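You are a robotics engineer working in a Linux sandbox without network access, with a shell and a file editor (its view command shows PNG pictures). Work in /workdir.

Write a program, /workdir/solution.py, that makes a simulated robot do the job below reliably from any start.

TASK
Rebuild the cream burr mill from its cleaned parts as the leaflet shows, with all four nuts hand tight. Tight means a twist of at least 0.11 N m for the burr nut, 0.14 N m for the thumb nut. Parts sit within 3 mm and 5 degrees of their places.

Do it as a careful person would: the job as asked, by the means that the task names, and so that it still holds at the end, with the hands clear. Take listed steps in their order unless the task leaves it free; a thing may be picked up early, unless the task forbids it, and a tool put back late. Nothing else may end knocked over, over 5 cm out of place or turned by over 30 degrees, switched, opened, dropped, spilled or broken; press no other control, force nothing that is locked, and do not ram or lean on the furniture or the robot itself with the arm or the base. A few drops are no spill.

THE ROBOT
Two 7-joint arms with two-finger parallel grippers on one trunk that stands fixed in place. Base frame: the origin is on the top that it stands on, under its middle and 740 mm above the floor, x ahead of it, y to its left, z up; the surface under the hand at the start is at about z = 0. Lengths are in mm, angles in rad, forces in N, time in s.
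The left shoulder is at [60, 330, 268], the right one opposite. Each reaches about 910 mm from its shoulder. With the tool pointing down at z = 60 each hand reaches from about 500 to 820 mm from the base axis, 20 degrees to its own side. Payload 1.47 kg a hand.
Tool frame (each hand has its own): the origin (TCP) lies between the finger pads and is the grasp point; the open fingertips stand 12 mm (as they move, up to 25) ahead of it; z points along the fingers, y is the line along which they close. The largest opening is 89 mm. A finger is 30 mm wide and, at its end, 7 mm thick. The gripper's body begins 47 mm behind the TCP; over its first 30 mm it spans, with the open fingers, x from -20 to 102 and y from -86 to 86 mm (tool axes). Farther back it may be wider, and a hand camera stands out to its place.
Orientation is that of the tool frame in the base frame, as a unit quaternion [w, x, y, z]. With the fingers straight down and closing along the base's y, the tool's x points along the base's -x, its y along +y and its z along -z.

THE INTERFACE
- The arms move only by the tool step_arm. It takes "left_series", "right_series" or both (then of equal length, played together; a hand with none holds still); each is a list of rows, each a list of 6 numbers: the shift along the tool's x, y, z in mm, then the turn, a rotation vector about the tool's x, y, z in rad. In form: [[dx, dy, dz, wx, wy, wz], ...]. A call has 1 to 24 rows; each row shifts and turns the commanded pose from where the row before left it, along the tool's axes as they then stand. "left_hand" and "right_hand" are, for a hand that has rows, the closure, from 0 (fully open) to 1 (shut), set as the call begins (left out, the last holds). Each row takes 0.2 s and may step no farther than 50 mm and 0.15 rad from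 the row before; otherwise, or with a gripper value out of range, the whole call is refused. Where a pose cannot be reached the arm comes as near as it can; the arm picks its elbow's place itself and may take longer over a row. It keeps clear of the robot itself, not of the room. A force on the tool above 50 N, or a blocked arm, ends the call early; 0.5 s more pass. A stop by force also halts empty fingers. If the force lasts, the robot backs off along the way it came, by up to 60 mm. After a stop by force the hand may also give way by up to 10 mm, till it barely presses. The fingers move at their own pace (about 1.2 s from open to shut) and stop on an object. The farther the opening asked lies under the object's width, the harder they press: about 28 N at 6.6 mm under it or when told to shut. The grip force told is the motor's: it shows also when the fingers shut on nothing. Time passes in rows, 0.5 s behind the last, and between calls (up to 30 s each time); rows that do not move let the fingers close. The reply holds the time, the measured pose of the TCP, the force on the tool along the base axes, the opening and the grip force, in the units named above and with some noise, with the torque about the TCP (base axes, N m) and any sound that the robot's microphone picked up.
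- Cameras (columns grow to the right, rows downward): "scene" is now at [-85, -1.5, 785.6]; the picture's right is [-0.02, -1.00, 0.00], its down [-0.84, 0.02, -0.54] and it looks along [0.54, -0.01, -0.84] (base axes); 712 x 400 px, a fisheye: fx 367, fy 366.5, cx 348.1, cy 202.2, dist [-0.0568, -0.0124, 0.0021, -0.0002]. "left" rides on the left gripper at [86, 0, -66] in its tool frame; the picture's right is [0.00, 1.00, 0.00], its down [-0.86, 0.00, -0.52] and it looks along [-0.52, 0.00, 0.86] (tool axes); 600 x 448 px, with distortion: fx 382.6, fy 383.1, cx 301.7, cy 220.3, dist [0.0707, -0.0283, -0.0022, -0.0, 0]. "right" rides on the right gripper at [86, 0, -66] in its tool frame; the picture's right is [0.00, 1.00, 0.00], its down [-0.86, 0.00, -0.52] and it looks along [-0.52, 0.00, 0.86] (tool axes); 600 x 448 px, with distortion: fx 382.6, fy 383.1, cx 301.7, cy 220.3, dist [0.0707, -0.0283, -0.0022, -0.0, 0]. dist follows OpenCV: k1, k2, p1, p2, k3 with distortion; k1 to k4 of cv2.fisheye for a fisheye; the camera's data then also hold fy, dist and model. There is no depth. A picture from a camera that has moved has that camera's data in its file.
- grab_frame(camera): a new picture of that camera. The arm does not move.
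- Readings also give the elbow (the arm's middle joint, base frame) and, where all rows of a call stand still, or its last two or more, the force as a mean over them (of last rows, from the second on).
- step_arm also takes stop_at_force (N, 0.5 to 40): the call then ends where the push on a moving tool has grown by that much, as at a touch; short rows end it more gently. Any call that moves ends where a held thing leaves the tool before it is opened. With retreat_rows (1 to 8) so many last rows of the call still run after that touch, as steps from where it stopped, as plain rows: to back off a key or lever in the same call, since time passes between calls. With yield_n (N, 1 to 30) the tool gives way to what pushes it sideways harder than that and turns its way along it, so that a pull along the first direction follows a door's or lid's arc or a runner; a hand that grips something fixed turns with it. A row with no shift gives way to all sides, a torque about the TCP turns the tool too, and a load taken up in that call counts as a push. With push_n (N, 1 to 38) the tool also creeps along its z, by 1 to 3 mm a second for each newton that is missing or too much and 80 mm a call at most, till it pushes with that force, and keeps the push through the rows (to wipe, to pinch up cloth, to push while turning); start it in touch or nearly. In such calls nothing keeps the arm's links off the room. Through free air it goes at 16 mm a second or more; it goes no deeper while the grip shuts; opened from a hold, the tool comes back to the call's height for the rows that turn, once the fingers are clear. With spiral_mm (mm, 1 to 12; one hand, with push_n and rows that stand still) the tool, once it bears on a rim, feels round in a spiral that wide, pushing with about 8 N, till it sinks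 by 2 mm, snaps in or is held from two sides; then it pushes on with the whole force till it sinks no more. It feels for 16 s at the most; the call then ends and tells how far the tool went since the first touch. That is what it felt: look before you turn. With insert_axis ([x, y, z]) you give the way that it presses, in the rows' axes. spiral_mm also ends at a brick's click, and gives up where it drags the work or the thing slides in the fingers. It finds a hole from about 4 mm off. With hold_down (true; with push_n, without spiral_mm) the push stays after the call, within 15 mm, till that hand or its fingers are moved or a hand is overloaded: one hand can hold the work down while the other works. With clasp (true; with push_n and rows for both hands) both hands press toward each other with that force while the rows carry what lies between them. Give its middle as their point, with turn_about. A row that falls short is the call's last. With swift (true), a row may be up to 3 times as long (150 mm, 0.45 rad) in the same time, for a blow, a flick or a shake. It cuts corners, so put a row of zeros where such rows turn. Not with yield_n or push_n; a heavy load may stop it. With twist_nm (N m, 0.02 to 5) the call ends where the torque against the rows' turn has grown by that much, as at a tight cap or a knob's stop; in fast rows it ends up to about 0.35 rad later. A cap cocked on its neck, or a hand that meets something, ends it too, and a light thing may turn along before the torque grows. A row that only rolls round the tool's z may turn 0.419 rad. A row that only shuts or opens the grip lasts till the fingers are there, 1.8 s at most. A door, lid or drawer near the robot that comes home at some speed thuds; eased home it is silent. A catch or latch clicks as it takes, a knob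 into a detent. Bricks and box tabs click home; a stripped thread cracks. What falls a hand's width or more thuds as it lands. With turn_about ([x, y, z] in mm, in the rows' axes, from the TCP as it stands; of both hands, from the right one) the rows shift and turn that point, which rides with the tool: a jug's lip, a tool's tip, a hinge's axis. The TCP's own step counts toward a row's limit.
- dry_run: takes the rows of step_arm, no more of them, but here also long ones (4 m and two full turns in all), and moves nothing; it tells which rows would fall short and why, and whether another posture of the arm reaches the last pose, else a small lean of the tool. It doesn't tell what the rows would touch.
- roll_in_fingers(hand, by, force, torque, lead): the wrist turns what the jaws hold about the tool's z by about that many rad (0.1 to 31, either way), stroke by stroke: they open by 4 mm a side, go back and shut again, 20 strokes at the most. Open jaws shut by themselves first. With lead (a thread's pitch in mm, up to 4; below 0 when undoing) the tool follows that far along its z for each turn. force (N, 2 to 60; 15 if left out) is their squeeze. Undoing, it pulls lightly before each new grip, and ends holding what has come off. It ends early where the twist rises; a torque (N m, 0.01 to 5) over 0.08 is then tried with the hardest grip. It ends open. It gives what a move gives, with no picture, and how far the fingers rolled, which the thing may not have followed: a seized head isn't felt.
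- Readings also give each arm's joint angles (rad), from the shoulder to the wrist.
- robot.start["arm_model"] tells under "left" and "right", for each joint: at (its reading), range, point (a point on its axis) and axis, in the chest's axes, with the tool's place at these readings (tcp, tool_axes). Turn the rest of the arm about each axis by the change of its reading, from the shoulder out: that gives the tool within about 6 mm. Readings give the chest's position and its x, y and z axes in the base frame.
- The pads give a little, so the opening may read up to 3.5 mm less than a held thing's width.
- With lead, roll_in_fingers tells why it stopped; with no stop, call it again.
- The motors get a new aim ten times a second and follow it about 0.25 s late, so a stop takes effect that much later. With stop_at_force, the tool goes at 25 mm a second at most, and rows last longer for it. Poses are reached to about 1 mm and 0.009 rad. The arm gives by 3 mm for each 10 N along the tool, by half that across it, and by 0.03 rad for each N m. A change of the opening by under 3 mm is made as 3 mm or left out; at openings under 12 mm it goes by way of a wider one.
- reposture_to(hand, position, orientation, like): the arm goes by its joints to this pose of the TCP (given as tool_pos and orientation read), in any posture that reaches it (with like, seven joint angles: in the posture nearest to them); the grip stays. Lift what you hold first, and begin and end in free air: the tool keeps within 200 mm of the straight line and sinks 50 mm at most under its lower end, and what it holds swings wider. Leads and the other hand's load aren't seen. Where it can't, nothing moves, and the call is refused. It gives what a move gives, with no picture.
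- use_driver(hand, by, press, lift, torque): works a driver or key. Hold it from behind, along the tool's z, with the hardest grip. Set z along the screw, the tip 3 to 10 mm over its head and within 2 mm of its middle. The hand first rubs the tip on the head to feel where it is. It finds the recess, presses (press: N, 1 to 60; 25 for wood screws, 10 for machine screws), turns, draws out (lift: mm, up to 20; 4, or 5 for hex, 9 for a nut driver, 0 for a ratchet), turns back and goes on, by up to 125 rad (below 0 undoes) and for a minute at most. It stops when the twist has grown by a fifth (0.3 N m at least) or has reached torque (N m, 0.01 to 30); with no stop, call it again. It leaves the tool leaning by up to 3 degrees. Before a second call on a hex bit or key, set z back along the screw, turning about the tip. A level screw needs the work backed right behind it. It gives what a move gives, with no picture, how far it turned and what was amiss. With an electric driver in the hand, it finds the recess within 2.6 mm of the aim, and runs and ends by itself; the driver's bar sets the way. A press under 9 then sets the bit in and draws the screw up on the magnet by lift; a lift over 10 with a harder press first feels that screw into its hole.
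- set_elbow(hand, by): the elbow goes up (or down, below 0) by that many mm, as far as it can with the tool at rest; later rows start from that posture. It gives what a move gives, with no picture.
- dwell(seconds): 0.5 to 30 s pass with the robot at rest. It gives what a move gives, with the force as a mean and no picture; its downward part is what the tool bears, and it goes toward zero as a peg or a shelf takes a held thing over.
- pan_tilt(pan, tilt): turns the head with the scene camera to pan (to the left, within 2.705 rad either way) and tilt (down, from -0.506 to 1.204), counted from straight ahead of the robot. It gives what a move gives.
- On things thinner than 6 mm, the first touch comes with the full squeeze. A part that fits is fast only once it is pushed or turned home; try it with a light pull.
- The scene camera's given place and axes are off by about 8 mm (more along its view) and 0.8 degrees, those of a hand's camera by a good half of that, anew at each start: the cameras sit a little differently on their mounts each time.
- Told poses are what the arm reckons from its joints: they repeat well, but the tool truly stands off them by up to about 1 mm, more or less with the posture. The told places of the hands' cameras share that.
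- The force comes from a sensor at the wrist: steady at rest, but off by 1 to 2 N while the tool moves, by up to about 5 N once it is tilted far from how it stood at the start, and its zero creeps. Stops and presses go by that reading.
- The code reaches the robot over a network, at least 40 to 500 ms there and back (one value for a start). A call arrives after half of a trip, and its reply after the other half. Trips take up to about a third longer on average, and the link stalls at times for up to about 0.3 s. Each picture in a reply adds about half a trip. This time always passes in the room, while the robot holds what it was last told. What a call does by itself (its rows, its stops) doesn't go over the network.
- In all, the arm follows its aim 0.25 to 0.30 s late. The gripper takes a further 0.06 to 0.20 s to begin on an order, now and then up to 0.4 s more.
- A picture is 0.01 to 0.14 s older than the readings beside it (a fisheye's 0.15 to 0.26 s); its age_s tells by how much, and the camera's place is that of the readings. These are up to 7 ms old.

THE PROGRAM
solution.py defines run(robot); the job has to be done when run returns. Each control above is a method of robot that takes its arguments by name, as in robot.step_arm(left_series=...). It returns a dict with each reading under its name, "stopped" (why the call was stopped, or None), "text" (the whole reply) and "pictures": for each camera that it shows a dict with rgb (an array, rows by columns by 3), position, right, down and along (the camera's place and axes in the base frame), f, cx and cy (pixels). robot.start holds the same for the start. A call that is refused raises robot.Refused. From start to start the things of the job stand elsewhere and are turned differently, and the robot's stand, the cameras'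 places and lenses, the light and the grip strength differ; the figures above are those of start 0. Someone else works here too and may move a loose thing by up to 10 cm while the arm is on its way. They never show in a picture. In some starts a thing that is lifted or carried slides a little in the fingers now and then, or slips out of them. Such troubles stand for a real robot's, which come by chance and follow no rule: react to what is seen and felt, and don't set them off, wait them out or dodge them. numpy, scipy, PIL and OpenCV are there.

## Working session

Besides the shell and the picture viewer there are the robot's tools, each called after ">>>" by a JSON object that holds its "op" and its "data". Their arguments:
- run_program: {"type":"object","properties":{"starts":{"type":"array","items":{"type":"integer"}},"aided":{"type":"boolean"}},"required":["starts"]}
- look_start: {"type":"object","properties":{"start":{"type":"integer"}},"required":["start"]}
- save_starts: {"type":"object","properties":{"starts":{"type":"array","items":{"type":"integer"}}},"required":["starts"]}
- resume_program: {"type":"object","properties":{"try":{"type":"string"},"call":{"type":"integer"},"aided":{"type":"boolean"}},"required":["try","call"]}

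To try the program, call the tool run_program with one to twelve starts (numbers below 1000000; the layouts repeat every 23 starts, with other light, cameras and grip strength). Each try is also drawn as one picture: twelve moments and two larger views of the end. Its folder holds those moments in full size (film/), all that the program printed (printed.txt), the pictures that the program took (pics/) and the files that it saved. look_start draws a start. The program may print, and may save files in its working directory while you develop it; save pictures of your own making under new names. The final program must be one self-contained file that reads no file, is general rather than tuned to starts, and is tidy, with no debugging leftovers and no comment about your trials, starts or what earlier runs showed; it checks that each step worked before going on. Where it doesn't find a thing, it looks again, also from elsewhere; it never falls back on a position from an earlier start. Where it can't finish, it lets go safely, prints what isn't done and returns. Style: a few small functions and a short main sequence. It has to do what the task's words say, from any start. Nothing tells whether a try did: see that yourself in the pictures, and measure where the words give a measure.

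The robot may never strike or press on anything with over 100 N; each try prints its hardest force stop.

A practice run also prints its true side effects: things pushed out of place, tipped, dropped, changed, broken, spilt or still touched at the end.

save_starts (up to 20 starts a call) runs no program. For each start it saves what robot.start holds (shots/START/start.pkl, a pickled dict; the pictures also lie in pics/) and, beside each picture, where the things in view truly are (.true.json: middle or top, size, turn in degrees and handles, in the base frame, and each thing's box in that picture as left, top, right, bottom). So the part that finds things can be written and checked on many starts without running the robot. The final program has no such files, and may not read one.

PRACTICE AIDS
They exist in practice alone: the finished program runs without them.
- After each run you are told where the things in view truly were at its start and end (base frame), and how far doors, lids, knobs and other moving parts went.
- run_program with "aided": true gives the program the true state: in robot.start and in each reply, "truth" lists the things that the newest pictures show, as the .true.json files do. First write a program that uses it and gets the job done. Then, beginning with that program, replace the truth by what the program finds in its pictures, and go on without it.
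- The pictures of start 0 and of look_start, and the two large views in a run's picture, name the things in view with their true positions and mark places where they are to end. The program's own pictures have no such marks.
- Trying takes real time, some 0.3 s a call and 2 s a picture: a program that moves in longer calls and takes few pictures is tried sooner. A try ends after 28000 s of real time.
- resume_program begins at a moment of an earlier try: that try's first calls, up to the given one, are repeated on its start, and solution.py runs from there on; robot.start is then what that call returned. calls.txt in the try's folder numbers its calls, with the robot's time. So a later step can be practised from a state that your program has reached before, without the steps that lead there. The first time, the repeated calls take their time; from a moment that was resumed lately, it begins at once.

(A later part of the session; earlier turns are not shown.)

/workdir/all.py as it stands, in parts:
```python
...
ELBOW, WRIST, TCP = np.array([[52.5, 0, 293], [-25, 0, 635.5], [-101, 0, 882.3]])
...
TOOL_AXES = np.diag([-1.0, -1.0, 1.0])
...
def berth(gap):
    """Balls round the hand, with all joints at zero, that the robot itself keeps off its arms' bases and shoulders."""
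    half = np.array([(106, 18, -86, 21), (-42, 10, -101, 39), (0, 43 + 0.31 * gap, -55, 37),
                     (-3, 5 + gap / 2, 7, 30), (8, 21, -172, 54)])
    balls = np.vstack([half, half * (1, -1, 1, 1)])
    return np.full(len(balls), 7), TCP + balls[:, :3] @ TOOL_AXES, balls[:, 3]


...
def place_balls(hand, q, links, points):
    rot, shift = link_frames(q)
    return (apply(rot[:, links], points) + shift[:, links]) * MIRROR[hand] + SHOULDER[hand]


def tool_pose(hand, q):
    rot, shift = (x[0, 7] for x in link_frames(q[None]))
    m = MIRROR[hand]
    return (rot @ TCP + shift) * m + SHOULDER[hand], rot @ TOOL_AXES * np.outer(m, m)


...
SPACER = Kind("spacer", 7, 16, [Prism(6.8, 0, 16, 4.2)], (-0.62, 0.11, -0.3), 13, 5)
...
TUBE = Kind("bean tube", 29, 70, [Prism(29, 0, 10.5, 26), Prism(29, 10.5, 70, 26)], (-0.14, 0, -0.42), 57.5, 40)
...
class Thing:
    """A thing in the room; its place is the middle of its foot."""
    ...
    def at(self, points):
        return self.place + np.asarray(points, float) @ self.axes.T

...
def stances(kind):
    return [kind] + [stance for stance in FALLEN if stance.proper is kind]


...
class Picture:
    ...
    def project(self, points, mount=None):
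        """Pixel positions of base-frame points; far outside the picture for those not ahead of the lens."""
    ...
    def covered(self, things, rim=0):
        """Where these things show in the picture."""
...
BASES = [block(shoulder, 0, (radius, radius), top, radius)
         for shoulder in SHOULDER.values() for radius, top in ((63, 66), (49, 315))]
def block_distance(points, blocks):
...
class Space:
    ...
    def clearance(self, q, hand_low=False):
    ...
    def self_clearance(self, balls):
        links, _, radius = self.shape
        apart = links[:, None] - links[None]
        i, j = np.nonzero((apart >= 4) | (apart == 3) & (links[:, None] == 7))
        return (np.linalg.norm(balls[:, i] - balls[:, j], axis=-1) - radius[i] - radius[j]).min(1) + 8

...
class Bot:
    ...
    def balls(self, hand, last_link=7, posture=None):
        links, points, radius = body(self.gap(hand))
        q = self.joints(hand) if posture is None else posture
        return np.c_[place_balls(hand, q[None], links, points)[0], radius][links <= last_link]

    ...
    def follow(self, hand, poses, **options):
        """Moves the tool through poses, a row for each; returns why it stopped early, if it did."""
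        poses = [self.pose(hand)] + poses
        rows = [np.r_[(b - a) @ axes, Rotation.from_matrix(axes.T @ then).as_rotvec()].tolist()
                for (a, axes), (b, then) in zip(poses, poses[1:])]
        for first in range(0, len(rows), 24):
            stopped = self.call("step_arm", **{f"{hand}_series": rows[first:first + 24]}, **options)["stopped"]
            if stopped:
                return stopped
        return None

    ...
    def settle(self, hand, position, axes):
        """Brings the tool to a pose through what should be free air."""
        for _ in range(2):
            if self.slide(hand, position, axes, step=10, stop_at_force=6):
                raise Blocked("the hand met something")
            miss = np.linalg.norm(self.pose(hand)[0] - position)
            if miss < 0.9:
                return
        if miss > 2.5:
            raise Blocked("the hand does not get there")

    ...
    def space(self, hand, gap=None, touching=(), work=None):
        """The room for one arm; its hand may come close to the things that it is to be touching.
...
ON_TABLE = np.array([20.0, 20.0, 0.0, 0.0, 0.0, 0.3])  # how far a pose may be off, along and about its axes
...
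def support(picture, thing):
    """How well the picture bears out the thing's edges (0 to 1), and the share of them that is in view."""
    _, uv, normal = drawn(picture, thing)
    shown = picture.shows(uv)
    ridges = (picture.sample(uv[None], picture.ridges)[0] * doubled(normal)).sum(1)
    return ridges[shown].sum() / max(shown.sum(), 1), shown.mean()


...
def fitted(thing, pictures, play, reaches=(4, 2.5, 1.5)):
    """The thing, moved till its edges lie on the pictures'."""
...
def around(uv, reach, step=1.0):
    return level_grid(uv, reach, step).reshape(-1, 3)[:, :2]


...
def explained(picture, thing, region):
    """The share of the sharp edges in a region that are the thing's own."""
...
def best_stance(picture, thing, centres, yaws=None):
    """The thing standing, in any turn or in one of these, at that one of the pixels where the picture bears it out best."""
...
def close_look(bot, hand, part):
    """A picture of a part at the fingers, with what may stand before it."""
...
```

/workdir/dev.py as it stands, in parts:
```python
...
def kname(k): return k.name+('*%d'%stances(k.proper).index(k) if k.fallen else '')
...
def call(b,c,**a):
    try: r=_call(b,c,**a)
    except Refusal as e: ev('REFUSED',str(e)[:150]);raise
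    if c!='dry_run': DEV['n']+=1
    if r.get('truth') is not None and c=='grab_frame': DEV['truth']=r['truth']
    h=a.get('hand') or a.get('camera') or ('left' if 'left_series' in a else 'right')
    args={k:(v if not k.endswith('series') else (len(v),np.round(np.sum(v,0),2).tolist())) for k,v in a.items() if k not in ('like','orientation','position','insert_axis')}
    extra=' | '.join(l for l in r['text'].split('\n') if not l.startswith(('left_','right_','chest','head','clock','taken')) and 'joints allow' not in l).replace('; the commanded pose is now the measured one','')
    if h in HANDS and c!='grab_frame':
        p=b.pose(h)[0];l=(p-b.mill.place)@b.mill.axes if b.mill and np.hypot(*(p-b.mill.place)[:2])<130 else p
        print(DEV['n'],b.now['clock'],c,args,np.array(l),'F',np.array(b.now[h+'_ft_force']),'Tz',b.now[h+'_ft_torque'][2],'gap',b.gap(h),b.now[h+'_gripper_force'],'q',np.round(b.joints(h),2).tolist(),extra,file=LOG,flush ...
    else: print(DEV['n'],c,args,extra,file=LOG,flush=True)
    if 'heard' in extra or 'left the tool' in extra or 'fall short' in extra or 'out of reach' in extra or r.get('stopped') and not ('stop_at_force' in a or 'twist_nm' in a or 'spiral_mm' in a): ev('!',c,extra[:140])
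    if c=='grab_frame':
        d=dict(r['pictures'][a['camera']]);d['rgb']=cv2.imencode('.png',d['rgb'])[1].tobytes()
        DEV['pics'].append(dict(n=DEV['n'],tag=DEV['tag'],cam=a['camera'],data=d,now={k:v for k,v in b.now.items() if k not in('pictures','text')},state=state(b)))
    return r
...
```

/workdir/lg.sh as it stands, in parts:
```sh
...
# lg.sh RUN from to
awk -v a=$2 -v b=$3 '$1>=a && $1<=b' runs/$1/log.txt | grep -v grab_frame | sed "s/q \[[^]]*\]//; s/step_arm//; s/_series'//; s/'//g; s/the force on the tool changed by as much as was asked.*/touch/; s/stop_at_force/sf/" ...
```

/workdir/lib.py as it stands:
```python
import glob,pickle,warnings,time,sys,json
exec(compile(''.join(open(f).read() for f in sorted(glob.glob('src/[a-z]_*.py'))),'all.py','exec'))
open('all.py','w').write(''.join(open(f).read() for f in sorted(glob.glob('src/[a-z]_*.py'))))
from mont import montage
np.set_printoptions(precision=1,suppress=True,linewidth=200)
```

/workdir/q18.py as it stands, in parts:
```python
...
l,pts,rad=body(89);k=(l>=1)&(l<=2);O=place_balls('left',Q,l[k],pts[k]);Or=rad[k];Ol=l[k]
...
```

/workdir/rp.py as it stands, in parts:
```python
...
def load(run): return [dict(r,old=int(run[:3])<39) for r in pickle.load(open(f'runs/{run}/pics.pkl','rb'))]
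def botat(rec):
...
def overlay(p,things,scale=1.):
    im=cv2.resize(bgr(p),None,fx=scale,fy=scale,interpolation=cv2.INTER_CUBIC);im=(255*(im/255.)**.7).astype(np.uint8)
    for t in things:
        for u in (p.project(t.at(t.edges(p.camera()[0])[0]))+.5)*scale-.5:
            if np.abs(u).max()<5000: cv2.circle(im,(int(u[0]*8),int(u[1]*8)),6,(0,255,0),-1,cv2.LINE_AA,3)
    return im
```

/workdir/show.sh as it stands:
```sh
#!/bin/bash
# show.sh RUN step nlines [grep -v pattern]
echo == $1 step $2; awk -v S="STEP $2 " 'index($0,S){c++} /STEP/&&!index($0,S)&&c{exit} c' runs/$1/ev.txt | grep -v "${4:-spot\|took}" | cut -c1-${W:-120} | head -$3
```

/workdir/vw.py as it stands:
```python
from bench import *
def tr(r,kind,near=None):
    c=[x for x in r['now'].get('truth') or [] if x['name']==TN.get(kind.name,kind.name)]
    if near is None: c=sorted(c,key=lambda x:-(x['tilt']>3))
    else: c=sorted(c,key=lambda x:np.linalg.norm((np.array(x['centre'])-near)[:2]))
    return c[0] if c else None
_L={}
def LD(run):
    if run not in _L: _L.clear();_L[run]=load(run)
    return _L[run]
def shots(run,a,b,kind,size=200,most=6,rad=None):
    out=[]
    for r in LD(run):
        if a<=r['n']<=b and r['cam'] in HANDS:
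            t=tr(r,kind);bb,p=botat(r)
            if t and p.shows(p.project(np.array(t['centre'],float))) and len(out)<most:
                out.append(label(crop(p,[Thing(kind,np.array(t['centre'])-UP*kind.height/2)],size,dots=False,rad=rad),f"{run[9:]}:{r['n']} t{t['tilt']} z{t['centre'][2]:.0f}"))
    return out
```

View /workdir/v/a.png

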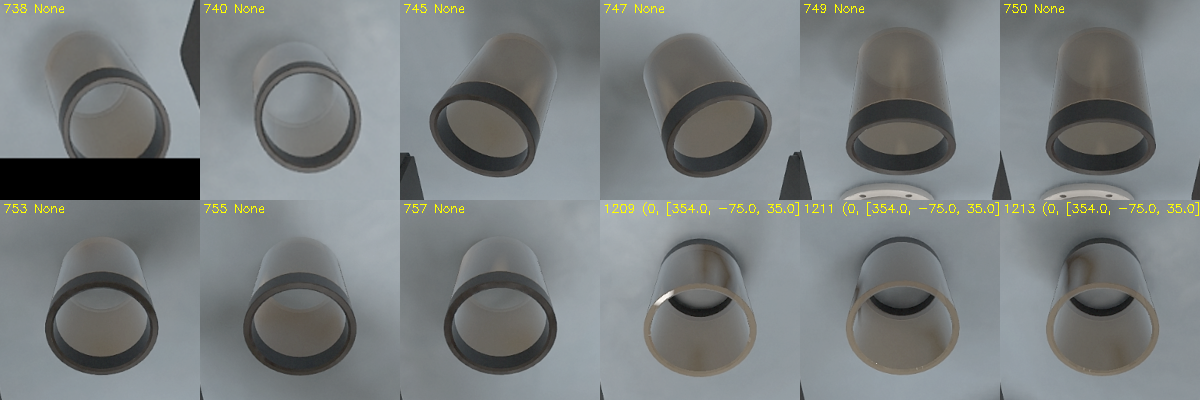

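```bash
cd /workdir; cat > q32.py <<'EOF'
from vw import *
P=LD('042_start3');out=[]
for ns,pl in (((745,747,749),(286.6,441.3,0)),((753,755,757),(286.6,441.3,0)),((1209,1211,1213),(354,-75,0))):
    part=Thing(TUBE,np.array(pl,float));R=[r for r in P if r['n'] in ns];pics=[close_look(botat(r)[0],r['cam'],part) for r in R]
    for k in stances(TUBE)[::2]:
        x=max((fitted(best_stance(p,Thing(k,part.place),around(p.project(part.middle),45,1.5)),pics,ON_TABLE) for p in pics),key=lambda x:sum(support(p,x)[0] for p in pics))
        Y=[fitted(x,[p],0.06*ON_TABLE,(5,3,1.5)) for p in pics]
        print(ns[0],kname(k),x.place,['%.2f %.2f'%(support(p,y)[0],explained(p,y,p.covered([x],6))) for p,y in zip(pics,Y)])
        im=overlay(pics[1],[Y[1]],1);u=pics[1].project(x.middle).astype(int);out.append(cv2.resize(cv2.getRectSubPix(im,(240,240),tuple(map(float,u))),(300,300)))
cv2.imwrite('v/a.png',np.hstack(out[:4]))
EOF
python3 q32.py
```

```text
745 bean tube [286.9 441.4   0. ] ['0.47 0.46', '0.53 0.50', '0.45 0.45']
745 bean tube*2 [287.  441.6   0. ] ['0.46 0.50', '0.48 0.53', '0.42 0.46']
753 bean tube [286.7 441.4   0. ] ['0.45 0.57', '0.40 0.55', '0.41 0.53']
753 bean tube*2 [286.8 441.5   0. ] ['0.49 0.62', '0.47 0.59', '0.45 0.59']
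1209 bean tube [354.1 -74.6   0. ] ['0.54 0.50', '0.60 0.63', '0.53 0.55']
1209 bean tube*2 [354.  -74.7   0. ] ['0.35 0.46', '0.39 0.55', '0.34 0.50']
```

```bash
cd /workdir; f(){ awk -v a=$2 -v b=$3 '$1>=a && $1<=b' runs/$1/log.txt | grep -v grab_frame | sed "s/ q \[[^]]*\]//; s/step_arm//; s/_series'//; s/'//g; s/the force on the tool changed by as much as was asked.*/touch/; s/stop_at_force/sf/"| cut -c1-220; }; f 042_start3 893 899; f 042_start3 1150 1156; f 042_start3 1180 1188; grep -h "left the tool\|thud" runs/042_start*/ev.txt | grep '!' | cut -c1-100 | wc -l;  for d in runs/042_start*; do echo $d $(grep "left the tool\|thud" $d/ev.txt | grep '!' | cut -d' ' -f1) "/ takes" $(grep -c took $d/ev.txt); done; W=150 ./show.sh 042_start14 13 30 "spot\|took\|carry_out";  W=150 ./show.sh 042_start15 14 8 "spot\|took\|carry_out"
```

```text
893 1411.4  {right: (6, [-0.92, 1.36, 51.99, 0.01, 0.0, 0.03]), sf: 6} [283.8 382.3  40.7] F [ 0.   0.6 -0.1] Tz -0.01 gap 75.7 0.2 
894 1412.6  {right: (3, [-0.16, -0.08, 3.12, 0.0, -0.01, -0.0]), sf: 4} [285.1 382.5  38. ] F [-0.3  0.2 -0.1] Tz -0.01 gap 75.7 0.0 
896 1415.9  {right: (1, [0.0, 0.0, 0.0, 0.0, 0.0, 0.0]), right_hand: 0.449438202247191} [285.1 382.5  38.2] F [-0.3  0.4  0.2] Tz -0.02 gap 57.1 26.7 
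898 1419.7  {right: (4, [-0.02, -0.64, -68.85, 0.0, 0.0, 0.0]), sf: 10} [266.8 372.7 102.8] F [-0.3  0.7 -0.4] Tz -0.04 gap 48.8 0.1 stopped in row 4 (right hand): the held thing left the tool
899 1420.7  {right: (1, [0.0, 0.0, 0.0, 0.0, 0.0, 0.0]), right_hand: 0.36179775280898885} [266.8 372.7 102.7] F [-0.1  0.6 -0.4] Tz -0.02 gap 56.8 0.0 
1150 1822.5  {right: (7, [-0.29, 2.19, 65.97, -0.0, 0.0, -0.01]), sf: 6} [-95.  -81.5  25. ] F [-0.4 -0.1  0.2] Tz 0.02 gap 88.7 0.1 
1151 1823.7  {right: (3, [0.02, 0.07, 3.01, 0.0, -0.01, 0.0]), sf: 4} [-94.1 -81.1  21.4] F [-0.4 -0.2  0.4] Tz 0.02 gap 88.7 0.1 
1153 1825.5  {right: (1, [0.0, 0.0, 0.0, 0.0, 0.0, 0.0]), right_hand: 0.3146067415730337} [-94.5 -80.8  22.3] F [0.2 0.2 2.1] Tz 0.01 gap 70.0 23.6 
1155 1829.0  {right: (4, [-0.13, -0.31, -70.09, 0.0, 0.0, 0.0]), sf: 10} [303.7 255.   88.8] F [-0.3 -0.2  0.3] Tz 0.02 gap 60.9 0.0 stopped in row 4 (right hand): the held thing left the tool
1156 1830.0  {right: (1, [0.0, 0.0, 0.0, 0.0, 0.0, 0.0]), right_hand: 0.2258426966292134} [303.5 254.9  89.3] F [-0.5 -0.4 -0.1] Tz 0.03 gap 68.9 0.0 
1181 1866.4  {right: (6, [0.24, 0.19, 52.33, -0.0, -0.0, 0.0]), sf: 6} [294.9 255.1  40.8] F [-0.6 -0.1  0.1] Tz -0.01 gap 75.7 0.0 
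1182 1867.6  {right: (3, [0.6, 0.2, 2.99, 0.01, -0.0, 0.0]), sf: 4} [294.7 255.2  37.5] F [-0.4  0.   0.2] Tz -0.01 gap 75.7 0.1 
1184 1869.4  {right: (1, [0.0, 0.0, 0.0, 0.0, 0.0, 0.0]), right_hand: 0.449438202247191} [294.8 255.5  37.5] F [-0.4 -0.1  0.5] Tz -0.02 gap 57.1 20.9 
1186 1873.1  {right: (4, [0.06, -0.27, -69.95, 0.0, 0.0, 0.0]), sf: 10} [275.4 247.1 104.3] F [-0.5 -0.3 -0.5] Tz -0.01 gap 57.1 20.5 
1187 1874.7 reposture_to {hand: left} [159.5 -12.9 993.7] F [1.8 1.1 0.7] Tz -0.23 gap 88.7 0.0 
1188 1876.2 reposture_to {hand: left} [ 269.5   93.4 1011. ] F [1.2 1.3 1.1] Tz -0.23 gap 88.7 0.1 
13
runs/042_start10 703 / takes 15
runs/042_start11 164 257 / takes 20
runs/042_start14 677 811 / takes 18
runs/042_start15 758 / takes 18
runs/042_start22 / takes 13
runs/042_start3 733 734 898 1155 / takes 19
runs/042_start4 703 / takes 16
runs/042_start5 / takes 20
runs/042_start6 880 / takes 18
runs/042_start7 / takes 16
runs/042_start8 / takes 6
runs/042_start9 97 / takes 16
== 042_start14 step 13
728 STEP 13 bean tube t=1280 real=1837
728  take right pitch 0.0 cost 0.3 [212.8 -47.1]
747   grip [0. 0. 0.] t0 e(-2.2,-0.7,21.2) TILT1 0.13/0.54
747   mill [-0.2  0.5  0. ] e(-1.0,-1.0,0.0) y-0.4 0.68/0.41 seat [1.8 1.8 0. ]
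751   grip [0. 0. 0.] t0 e(-2.3,-1.6,20.6) TILT1 0.16/0.54
751   mill [ 0.  -0.1  0. ] e(-1.0,-1.1,0.0) y-0.4 0.67/0.43 seat [1.7 1.9 0. ]
753   x fit the hand met something
758   x set_down the hand met something
758   x put_aside the hand met something
796 found 11 [('stopper', 'e(-3.6,0.3,0.0)')]
796 survey 11 pics, missing []
796 STEP 13 bean tube t=1390 real=1974
807   x set_down the hand met something
807   x put_aside the hand met something
811 ! step_arm stopped in row 3 (right hand): the held thing left the tool
813   x set_down the hand met something
813   x put_aside the hand met something
831 found 5 [('bean tube', 'e(-0.6,-0.1,0.0)')]
831 STEP 13 bean tube t=1455 real=2045
831  take right pitch 0.0 cost 0.3 [366.4  41.9]
840   exam bean tube -> bean tube 1.4 e(0.6,-0.9,0.0) 0.57/1.00
853   grip [0.2 0.4 2.4] t0 e(0.1,-1.1,2.4) 0.43/0.52
853   mill [ 1.8 -2.2  0. ] e(-0.6,-2.2,0.0) y-0.3 0.73/0.33 seat [0.2 0.4 0. ]
856   grip [0. 0. 0.] t0 e(0.5,-2.1,2.3) 0.26/0.52
856   mill [0.  0.1 0. ] e(-0.5,-2.1,0.0) y-0.3 0.76/0.33 seat [ 0.2  0.7 -0.1]
860   grip [0. 0. 0.] t0 e(-0.1,-0.9,2.0) 0.27/0.52
861   lower [  0.3   0.6 159.3] F [-0.7 -0.7  1.3]
866    seen [ 0.6 -0.9  0.2] t0 e(0.6,-2.5,-0.3) 0.47/1.00
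871    seen [ 1.  -0.4  0.1] t0 e(-0.0,-2.0,-0.4) 0.47/1.00
871   pressed 18.1 F [ 0.2 -0.4 -0.2]
== 042_start15 step 14
735 STEP 14 stopper t=1477 real=2206
735  take left pitch 0.0 cost 1.4 [ -29.5 -159.2]
757   x fit no free way for the arm
757   x set_down no free way for the arm
757   x put_aside no free way for the arm
758 ! step_arm stopped in row 5 (left hand): the held thing left the tool
813 found 15 []
813 survey 15 pics, missing []
```

```bash
cd /workdir; cat runs/0[34]*/log.txt | grep -o "q \[[^]]*\]" | tr -d 'q[],' | python3 -c "
import sys,numpy as np
Q=np.array([[float(x) for x in l.split()] for l in sys.stdin]);print(len(Q));print(np.sort(Q,0)[[0,5,20,-20,-5,-1]])
print(Q[Q[:,3]>2.99][:,[1,3,5]].tolist()[:40])"; grep -rh "joints allow" runs/0[12]*/printed.txt runs/0[123]*/*.txt 2>/dev/null | cut -c1-330 | sort | uniq -c | sort -rn | head -4; python3 -c "
import pickle;s=pickle.load(open('shots/0/start.pkl','rb'));print([j['range'] for j in s['arm_model']['left']['joints']] if 'joints' in s['arm_model']['left'] else s['arm_model']['left'])"; cat q18.py | head -40
```

```text
33563
[[-2.08 -1.3  -1.14  0.22 -0.96  0.28 -3.02]
 [-1.87 -1.29 -1.14  0.38 -0.79  0.29 -3.  ]
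 [-1.76 -1.27 -0.89  0.44 -0.7   0.33 -3.  ]
 [ 2.53  1.42  0.78  3.1   0.76  2.28  2.98]
 [ 2.69  1.48  0.88  3.11  0.87  2.54  3.  ]
 [ 2.74  1.49  0.94  3.11  0.93  2.68  3.  ]]
[[-0.44, 3.05, 0.52], [-0.32, 3.05, 0.42], [-0.3, 3.05, 0.4], [-0.31, 3.06, 0.39], [-0.64, 3.0, 0.78], [-0.72, 3.03, 0.83], [-0.71, 3.03, 0.82], [-0.55, 3.08, 0.62], [-0.54, 3.08, 0.6], [-0.54, 3.08, 0.6], [-0.34, 3.05, 0.98], [-0.33, 3.05, 0.96], [-0.32, 3.05, 0.96], [-0.38, 3.0, 0.52], [-0.24, 3.0, 0.39], [-0.23, 3.01, 0.36], [-0.23, 3.01, 0.36], [-0.74, 3.03, 0.85], [-0.59, 3.08, 0.65], [-0.42, 3.09, 0.47], [-0.42, 3.09, 0.47], [-0.4, 3.1, 0.45], [-0.41, 3.1, 0.44], [-0.73, 3.02, 0.85], [-0.85, 3.04, 0.94], [-0.69, 3.08, 0.74], [-0.5, 3.1, 0.53], [-0.48, 3.11, 0.51], [-0.48, 3.11, 0.51], [-0.84, 3.04, 0.93], [-1.0, 3.0, 1.12], [-0.93, 3.02, 1.05], [-1.04, 3.0, 1.18], [-0.74, 3.01, 0.87], [-0.75, 3.02, 0.87], [-0.75, 3.02, 0.87], [-0.75, 3.02, 0.87], [-0.78, 3.04, 0.88], [-0.78, 3.03, 0.88], [-0.8, 3.0, 0.95]]
     31 left joints allow a turn about the tool's z of: [3.142, -3.142]
     16 right joints allow a turn about the tool's z of: [4.712, -1.571]
     12 right joints allow a turn about the tool's z of: [2.443, -4.189]
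     11 right joints allow a turn about the tool's z of: [5.76, -1.047]
{'at': [0.72466, 0.13788, 0.1857, 1.65562, -0.02601, 1.35036, -2.22704], 'range': [[-3.05433, 3.05433], [-2.02458, 2.05949], [-3.05433, 3.05433], [-0.05236, 3.15905], [-3.05433, 3.05433], [-1.65806, 3.10669], [-3.05433, 3.05433]], 'point': [[60.0, 330.0, 0.0], [60.0, 330.0, 0.0], [90.1, 303.3, 290.3], [122.0, 262.2, 283.2], [337.9, -14.8, 283.9], [337.9, -14.8, 283.9], [384.3, -75.0, 186.9]], 'axis': [[0.0, 0.0, -1.0], [0.6629, 0.7487, 0.0], [-0.1029, 0.0911, -0.9905], [0.7884, 0.6146, -0.0254], [-0.5956, 0.773, 0.2185], [0.7922, 0.6103, 0.0], [0.0, 0.0001, 1.0]], 'slides': [False, False, False, False, False, False, False], 'tcp': [384.3, -75.0, 37.1], 'tool_axes': [[-1.0, -0.0002, 0.0], [-0.0002, 1.0, -0.0001], [0.0, -0.0001, -1.0]]}
from lib import *
R=[d for d in pickle.load(open('dry_all.pkl','rb')) if 'meet' in d['why']]
P=np.array([d['p'] for d in R]);A=np.array([d['ax'] for d in R]);G=np.array([d['gap'] for d in R]);Q=np.array([d['ql'] for d in R])
l,pts,rad=body(89);k=(l>=1)&(l<=2);O=place_balls('left',Q,l[k],pts[k]);Or=rad[k];Ol=l[k]
c=SHOULDER['left']
def handballs(x):
    B=[]
    def add(xx,yy,zz,r,ky=0):
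        for s in (1,-1): B.append(np.stack([0*G+xx,s*(yy+ky*G),0*G+zz,0*G+r],1))
    add(*x[0:4]);add(*x[4:8]);add(*x[8:13]);add(*x[13:18]);add(*x[18:22])
    return np.stack(B,1)
def model(x,parts=False):
    B=handballs(x);W=P[:,None]+np.einsum('nij,nkj->nki',A,B[...,:3]);r=B[...,3]
    h=np.hypot(W[...,0]-c[0],W[...,1]-c[1])
    g0=np.hypot(np.maximum(h-49*0,0),np.maximum(W[...,2]-x[22],0))-49-r
    g1=np.hypot(np.maximum(h-x[23],0),np.maximum(W[...,2]-x[24],0))-r
    g2=(np.linalg.norm(W[:,:,None]-O[:,None],axis=-1)-Or-np.where(Ol==1,x[25],x[26])).min(-1)-r
    g=np.stack([g0,g1,g2],-1).reshape(len(P),-1)
    return (g.min(1),g.argmin(1)) if parts else g.min(1)
x0=np.array([90,12,-75,35, -40,12,-95,35, 0,35,-60,38,.4, 0,12,0,25,.5, 3,20,-120,50, 268,66,60,0,0.])
rng=np.random.default_rng(0);best=None
for t in range(8):
    f=least_squares(lambda x:np.r_[model(x),(x-x0)*.02],x0+rng.normal(size=len(x0))*np.where(np.abs(x0)>1,8,0)*(t>0),loss='soft_l1',f_scale=1.5)
    if best is None or f.cost<best.cost: best=f
    print(f.cost)
x=best.x;np.set_printoptions(precision=2);print(x);g,w=model(x,True)
print(np.percentile(g,[0,1,5,25,50,75,95,99,100]));print(Counter(zip((w//6).tolist(),(w%3).tolist())))
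for i in np.argsort(-np.abs(g))[:40]:
    d=R[i];print(f"{g[i]:5.1f} ball {w[i]//6} obs {w[i]%3} z {d['z']} a {d['a']:5.2f} pitch {d['pitch']:5.2f} rel {wrap(d['yaw']-d['a']):5.2f} gap {d['gap']:3.0f} r {d['r']:5.1f} q1rel {wrap(-d['ql'][0]-d['a']):5.2f} {d['why'][19:]}")
```

```bash
cd /workdir; awk '($1>=400 && $1<=405) || ($1>=478 && $1<=481)' runs/042_start8/log.txt | grep -v grab_frame | sed "s/step_arm//; s/_series'//; s/'//g; s/stop_at_force/sf/; s/left hand out of reach, approached as far as the arm can//"| cut -c1-250; cat > q33.py <<'EOF'
from vw import *
P=LD('042_start8')
def parts(b,h,q,gap,touch):
    sp=b.space(h,gap,touch);links,points,radius=sp.shape;balls=place_balls(h,q[None],links,points);l,pts,r=berth(gap);B=place_balls(h,q[None],l,pts)
    k=links>=2;d=block_distance(balls[0,k],sp.blocks)-radius[k];i=d.argmin()
    return dict(all=sp.clearance(q[None],True)[0].round(1),blocks=(d[i].round(1),links[k][i],((points[k][i]-TCP)@TOOL_AXES).round()),self=sp.self_clearance(balls)[0].round(1),berth=(block_distance(B,BASES)-r)[0].round(),wr=(block_distance(balls[0,np.isin(links,(5,6))],BASES)-radius[np.isin(links,(5,6))]).min().round(1))
for n,q in ((369,[-0.51,-0.48,0.04,2.9,0.08,1.25,0.01]),(514,[-0.46,-0.43,0.03,3.02,0.07,1.09,0.01])):
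    b,p=at(P,n);sp=[t for t in b.loose if t.kind is SPACER and t.place[0]<200];print(n,parts(b,'left',np.array(q),31,sp),tool_pose('left',np.array(q))[0])
EOF
python3 q33.py
```

```text
401 855.7  {left: (5, [-1.49, 0.82, 42.5, 0.0, -0.0, -0.0]), sf: 6} [172.4 383.9  40.7] F [ 2.6 -1.4 -1.3] Tz -0.36 gap 30.7 0.0 q [-1.16, 0.24, 0.48, 2.64, 0.02, 1.28, -3.0] 
403 857.9  {left: (3, [0.46, -0.43, 22.89, -0.0, 0.0, 0.01]), sf: 6} [165.9 376.8  34.9] F [ 2.8 -1.4 -1.1] Tz -0.38 gap 30.7 0.1 q [-1.16, 0.24, 0.48, 2.67, 0.02, 1.25, -3.0] : row 2 (row 2: the arm would meet the robots body; short by 4.0 mm and 0.
404 859.0  {left: (2, [0.13, -0.03, 11.66, -0.0, 0.0, -0.0]), sf: 6} [165.4 376.3  33.9] F [ 2.6 -1.5 -1.2] Tz -0.37 gap 30.7 0.1 q [-1.16, 0.24, 0.48, 2.67, 0.02, 1.24, -3.0] : row 1 (row 1: the arm would meet the robots body; short by 5.0 mm and 0.
405 862.2  {left: (3, [-0.2, -0.05, -55.38, 0.0, 0.0, 0.0]), sf: 10} [198.9 409.6  64.2] F [ 2.5 -1.7 -1.4] Tz -0.37 gap 30.7 0.0 q [-1.15, 0.24, 0.48, 2.51, 0.02, 1.41, -3.01] 
478 1003.7  {left: (5, [-1.23, 1.58, 42.16, 0.0, 0.0, -0.0]), sf: 6} [172.8 383.4  41.7] F [ 2.7 -1.4 -1.1] Tz -0.38 gap 31.4 0.0 q [-1.17, 0.24, 0.49, 2.64, 0.02, 1.29, -3.0] 
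480 1005.9  {left: (3, [-0.52, -0.1, 23.29, -0.0, 0.0, 0.0]), sf: 6} [166.4 377.1  35.6] F [ 2.8 -1.1 -1.1] Tz -0.36 gap 31.4 0.0 q [-1.17, 0.24, 0.49, 2.66, 0.02, 1.25, -3.0] : row 2 (row 2: the arm would meet the robots body; short by 5.0 mm and 0.
481 1007.0  {left: (2, [-0.24, -0.19, 12.44, -0.0, 0.0, 0.0]), sf: 6} [165.9 376.6  34.6] F [ 2.8 -1.  -1.1] Tz -0.35 gap 31.4 0.1 q [-1.17, 0.25, 0.49, 2.67, 0.02, 1.25, -3.0] : row 1 (row 1: the arm would meet the robots body; short by 5.0 mm and 0
369 {'all': np.float64(3.8), 'blocks': (np.float64(3.8), np.int64(7), array([  0., -35., -48.])), 'self': np.float64(71.5), 'berth': array([193.,  63.,  81.,  41., 127., 196.,  66.,  94.,  48., 130.]), 'wr': np.float64(97.8)} [188.4 380.7  94.9]
514 {'all': np.float64(6.3), 'blocks': (np.float64(6.3), np.int64(7), array([  0., -40., -60.])), 'self': np.float64(44.7), 'berth': array([160.,  37.,  49.,  10., 101., 163.,  40.,  61.,  17., 104.]), 'wr': np.float64(67.4)} [164.2 366.9  54.3]
```

```bash
cd /workdir; wc -l src/*; cat build.sh; cat dev.py
```

```text
   68 src/a_head.py
  137 src/b_arm.py
  262 src/c_parts.py
  183 src/d_pic.py
  139 src/e_room.py
  189 src/f_bot.py
  124 src/g_match.py
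   80 src/h_survey.py
  141 src/i_find.py
  147 src/j_plan.py
  447 src/k_hand.py
  137 src/l_main.py
 2054 total
#!/bin/bash
cat src/[a-z]_*.py $@ > solution.py
python3 -m py_compile solution.py


# ======== development harness (not part of the final program)
import pickle,time,base64,traceback,zlib
np.set_printoptions(precision=1,suppress=True,linewidth=200)
DEV={'n':0,'pics':[],'states':{},'truth':[],'tag':'','t0':time.time()}
LOG=open('log.txt','w');EV=open('ev.txt','w')
def ev(*a): print(DEV['n'],*a,file=EV,flush=True)
KINDS={k.name:k for k in (MILL,LEAFLET,CUP,CHUTE,SWEEPER,CONE,BURR_NUT,SPACER,CARRIER,THUMB_NUT,RING_BURR,TUBE,STOPPER)}
TNAME={'mill':'burr mill','stopper':'bean tube stopper'}
def kname(k): return k.name+('*%d'%stances(k.proper).index(k) if k.fallen else '')
KINDS.update({kname(k):k for k in FALLEN});KINDS.update({k.name+'*':k for k in FALLEN[::-1] if k.alike<24})
def pk(t): return t and (kname(t.kind),t.place.tolist(),t.axes.tolist())
def upk(t): return t and Thing(KINDS[t[0]],np.array(t[1]),np.array(t[2]))
def state(b): return dict(room={k:np.array(v).tolist() for k,v in b.room.__dict__.items()} if b.room else None,mount={h:b.mount[h].tolist() for h in HANDS},grips={h:pk(b.grips[h]) for h in HANDS},leaflet=pk(b.leaflet),mill=pk(b.mill),loose=[pk(t) for t in b.loose],done=[STEPS.index(s) for s in b.done],n=DEV['n'],at_seat=b.at_seat,upset=[k.name for k in b.upset],last_seen=None if b.last_seen is None else b.last_seen.tolist())
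def restore(b,s):
    b.room=Room.__new__(Room);b.room.__dict__.update({k:np.array(v) for k,v in s['room'].items()})
    for h in HANDS: b.mount[h][:]=s['mount'][h];b.grips[h]=upk(s['grips'][h])
    b.leaflet,b.mill,b.loose,b.done=upk(s['leaflet']),upk(s['mill']),[upk(t) for t in s['loose']],[STEPS[i] for i in s['done']];DEV['n']=s['n'];b.at_seat=s.get('at_seat',False);b.upset={KINDS[k] for k in s.get('upset',[])};b.last_seen=s.get('last_seen') and np.array(s['last_seen'])
def err(t):
    c=[x for x in DEV['truth'] if x['name']==TNAME.get(t.kind.name,t.kind.name)]
    if not c: return '-'
    m=t.at(t.kind.fallen.middle) if t.kind.fallen else t.at((0,{'mill':-33.3,'burr carrier':9}.get(t.kind.name,0),0));x=min(c,key=lambda x:np.hypot(*(np.array(x['centre'])-m)[:2]))
    e=(m-x['centre'])[:2]
    return f"e({e[0]:.1f},{e[1]:.1f},{t.place[2]-x['foot_top_z'][0]:.1f})"+(f" y{np.degrees(wrap((t.yaw-np.radians(x['yaw']))*t.kind.alike)/t.kind.alike):.1f}" if t.kind.alike<24 else '')+(f" TILT{x['tilt']}" if x['tilt'] else '')
_call=Bot.call
def call(b,c,**a):
    try: r=_call(b,c,**a)
    except Refusal as e: ev('REFUSED',str(e)[:150]);raise
    if c!='dry_run': DEV['n']+=1
    if r.get('truth') is not None and c=='grab_frame': DEV['truth']=r['truth']
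    h=a.get('hand') or a.get('camera') or ('left' if 'left_series' in a else 'right')
    args={k:(v if not k.endswith('series') else (len(v),np.round(np.sum(v,0),2).tolist())) for k,v in a.items() if k not in ('like','orientation','position','insert_axis')}
    extra=' | '.join(l for l in r['text'].split('\n') if not l.startswith(('left_','right_','chest','head','clock','taken')) and 'joints allow' not in l).replace('; the commanded pose is now the measured one','')
    if h in HANDS and c!='grab_frame':
        p=b.pose(h)[0];l=(p-b.mill.place)@b.mill.axes if b.mill and np.hypot(*(p-b.mill.place)[:2])<130 else p
        print(DEV['n'],b.now['clock'],c,args,np.array(l),'F',np.array(b.now[h+'_ft_force']),'Tz',b.now[h+'_ft_torque'][2],'gap',b.gap(h),b.now[h+'_gripper_force'],'q',np.round(b.joints(h),2).tolist(),extra,file=LOG,flush=True)
    else: print(DEV['n'],c,args,extra,file=LOG,flush=True)
    if 'heard' in extra or 'left the tool' in extra or 'fall short' in extra or 'out of reach' in extra or r.get('stopped') and not ('stop_at_force' in a or 'twist_nm' in a or 'spiral_mm' in a): ev('!',c,extra[:140])
    if c=='grab_frame':
        d=dict(r['pictures'][a['camera']]);d['rgb']=cv2.imencode('.png',d['rgb'])[1].tobytes()
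        DEV['pics'].append(dict(n=DEV['n'],tag=DEV['tag'],cam=a['camera'],data=d,now={k:v for k,v in b.now.items() if k not in('pictures','text')},state=state(b)))
    return r
Bot.call=call
def traced(name,before=None,after=None):
    f=globals()[name]
    def g(*a,**k):
        old=DEV['tag'];DEV['tag']=name;x=before(*a,**k) if before else None
        try: r=f(*a,**k)
        except Trouble as e: ev('  x',name,e);raise
        finally: DEV['tag']=old
        if after: after(x,r,*a,**k)
        return r
    globals()[name]=g
_support=support
def support(p,t): DEV['pic']=p;return _support(p,t)
def sup(t): return '%.2f/%.2f'%_support(DEV['pic'],t)
def b_carry(b,step): DEV['states'][DEV['n']]=state(b);ev('STEP',STEPS.index(step),step.kind.name,f"t={b.now['clock']:.0f} real={time.time()-DEV['t0']:.0f}")
traced('carry_out',b_carry)
traced('take',lambda b,p,r:ev(' take',r.hand,f'pitch {r.hold.pitch} cost {r.cost:.1f}',p.place[:2]),lambda x,_,b,p,r:ev(' took',b.gap(r.hand),b.now[r.hand+'_gripper_force'],b.grips[r.hand].place-r.hold.grip(p.kind).place))
traced('spotted',None,lambda x,r,b,h,p,*a,**k:ev('  spot'+'*'*bool(r.kind.fallen),f'{apart(r,p):.1f}',err(r),sup(r),f"c{colour_match(DEV['pic'],r):.2f}"))
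traced('examined',None,lambda x,r,b,h,p:ev('  exam',kname(p.kind),'->',kname(r.kind),f'{apart(r,p):.1f}',err(r),sup(r)))
traced('check_grip',lambda b,h:b.held(h),lambda x,r,b,h:(support(r,b.held(h)),ev('  grip',b.held(h).place-x.place,f't{np.degrees(b.held(h).tilt):.0f}',err(b.held(h)),sup(b.held(h)))))
traced('locate',lambda b,*a:b.mill,lambda x,r,b,st,p:ev('  mill',b.mill.place-x.place,err(b.mill),sup(b.mill),'seat',r.place-st.seated(b.mill).place))
def inmill(b,h): return (b.held(h).place-b.mill.place)@b.mill.axes
traced('press_home',None,lambda x,r,b,h,s,p:ev('  pressed',round(b.pose(h)[0][2]-(s.seat[2]+s.press[1]+fingertip(s.press[0])),1),'F',np.array(b.now[h+'_ft_force'])))
traced('lower',None,lambda x,r,b,h,z,*a:ev('  lower',inmill(b,h) if z>0 else r,'F',np.array(b.now[h+'_ft_force'])))
traced('screw_down',lambda b,h,s:DEV['n'],lambda x,r,b,h,s:ev('  screwed',DEV['n']-x,'calls Tz',b.now[h+'_ft_torque'][2]))
traced('survey',None,lambda x,r,b,p:ev('survey',len(p),'pics, missing',[k.name for k in missing(b).elements()]))
traced('calibrate',None,lambda x,r,b,h,p:ev('mount',h,b.mount[h][:3],b.mount[h][3:]*1000))
traced('check_seat',None,lambda x,r,b,h,p:(support(DEV['last'],r[0]),ev('  seat',p.kind.name[:5],r[0].place-p.place,f't{np.degrees(r[0].tilt):.0f}',sup(r[0]),sup(r[1]),'true',err(p))))
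traced('shift_mill',None,lambda x,r,b,g:ev('shifted',b.mill.place-g.place,err(b.mill)))
traced('look_for_parts',lambda b,p:len(b.loose),lambda x,r,b,p:len(b.loose)-x<4 and ev('found',len(p),[(pk(t)[0],err(t)) for t in b.loose[x:]]))
_cl=close_look
def close_look(*a): DEV['last']=_cl(*a);return DEV['last']
traced('as_seated',None,lambda x,r,p,t:DEV['tag']=='press_home' and ev('   seen',r.place-t.place,f't{np.degrees(r.tilt):.0f}',err(r),sup(r)))
for name in ('take_again','stand_up','put_aside','move_aside','dip_in','sink','set_down','recover','fit','plan','photograph'): traced(name)
RESUME=None
_run=run
def run(robot):
    try:
        if RESUME:
            b=Bot(robot);restore(b,RESUME);globals().get('resumed',assemble)(b)
        else: _run(robot)
    except Trouble as e: ev('gave up',e)
    except Exception: ev(traceback.format_exc());print(traceback.format_exc()[-600:])
    finally:
        ev('TRUTH',[(t['name'],t['foot_top_z'],t['tilt']) for t in DEV['truth']]);ev('END',f"real={time.time()-DEV['t0']:.0f} cpu={time.process_time():.0f} rss={__import__('resource').getrusage(0).ru_maxrss//1000}")
        pickle.dump(DEV['pics'],open('pics.pkl','wb'));pickle.dump(DEV['states'],open('states.pkl','wb'))
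```

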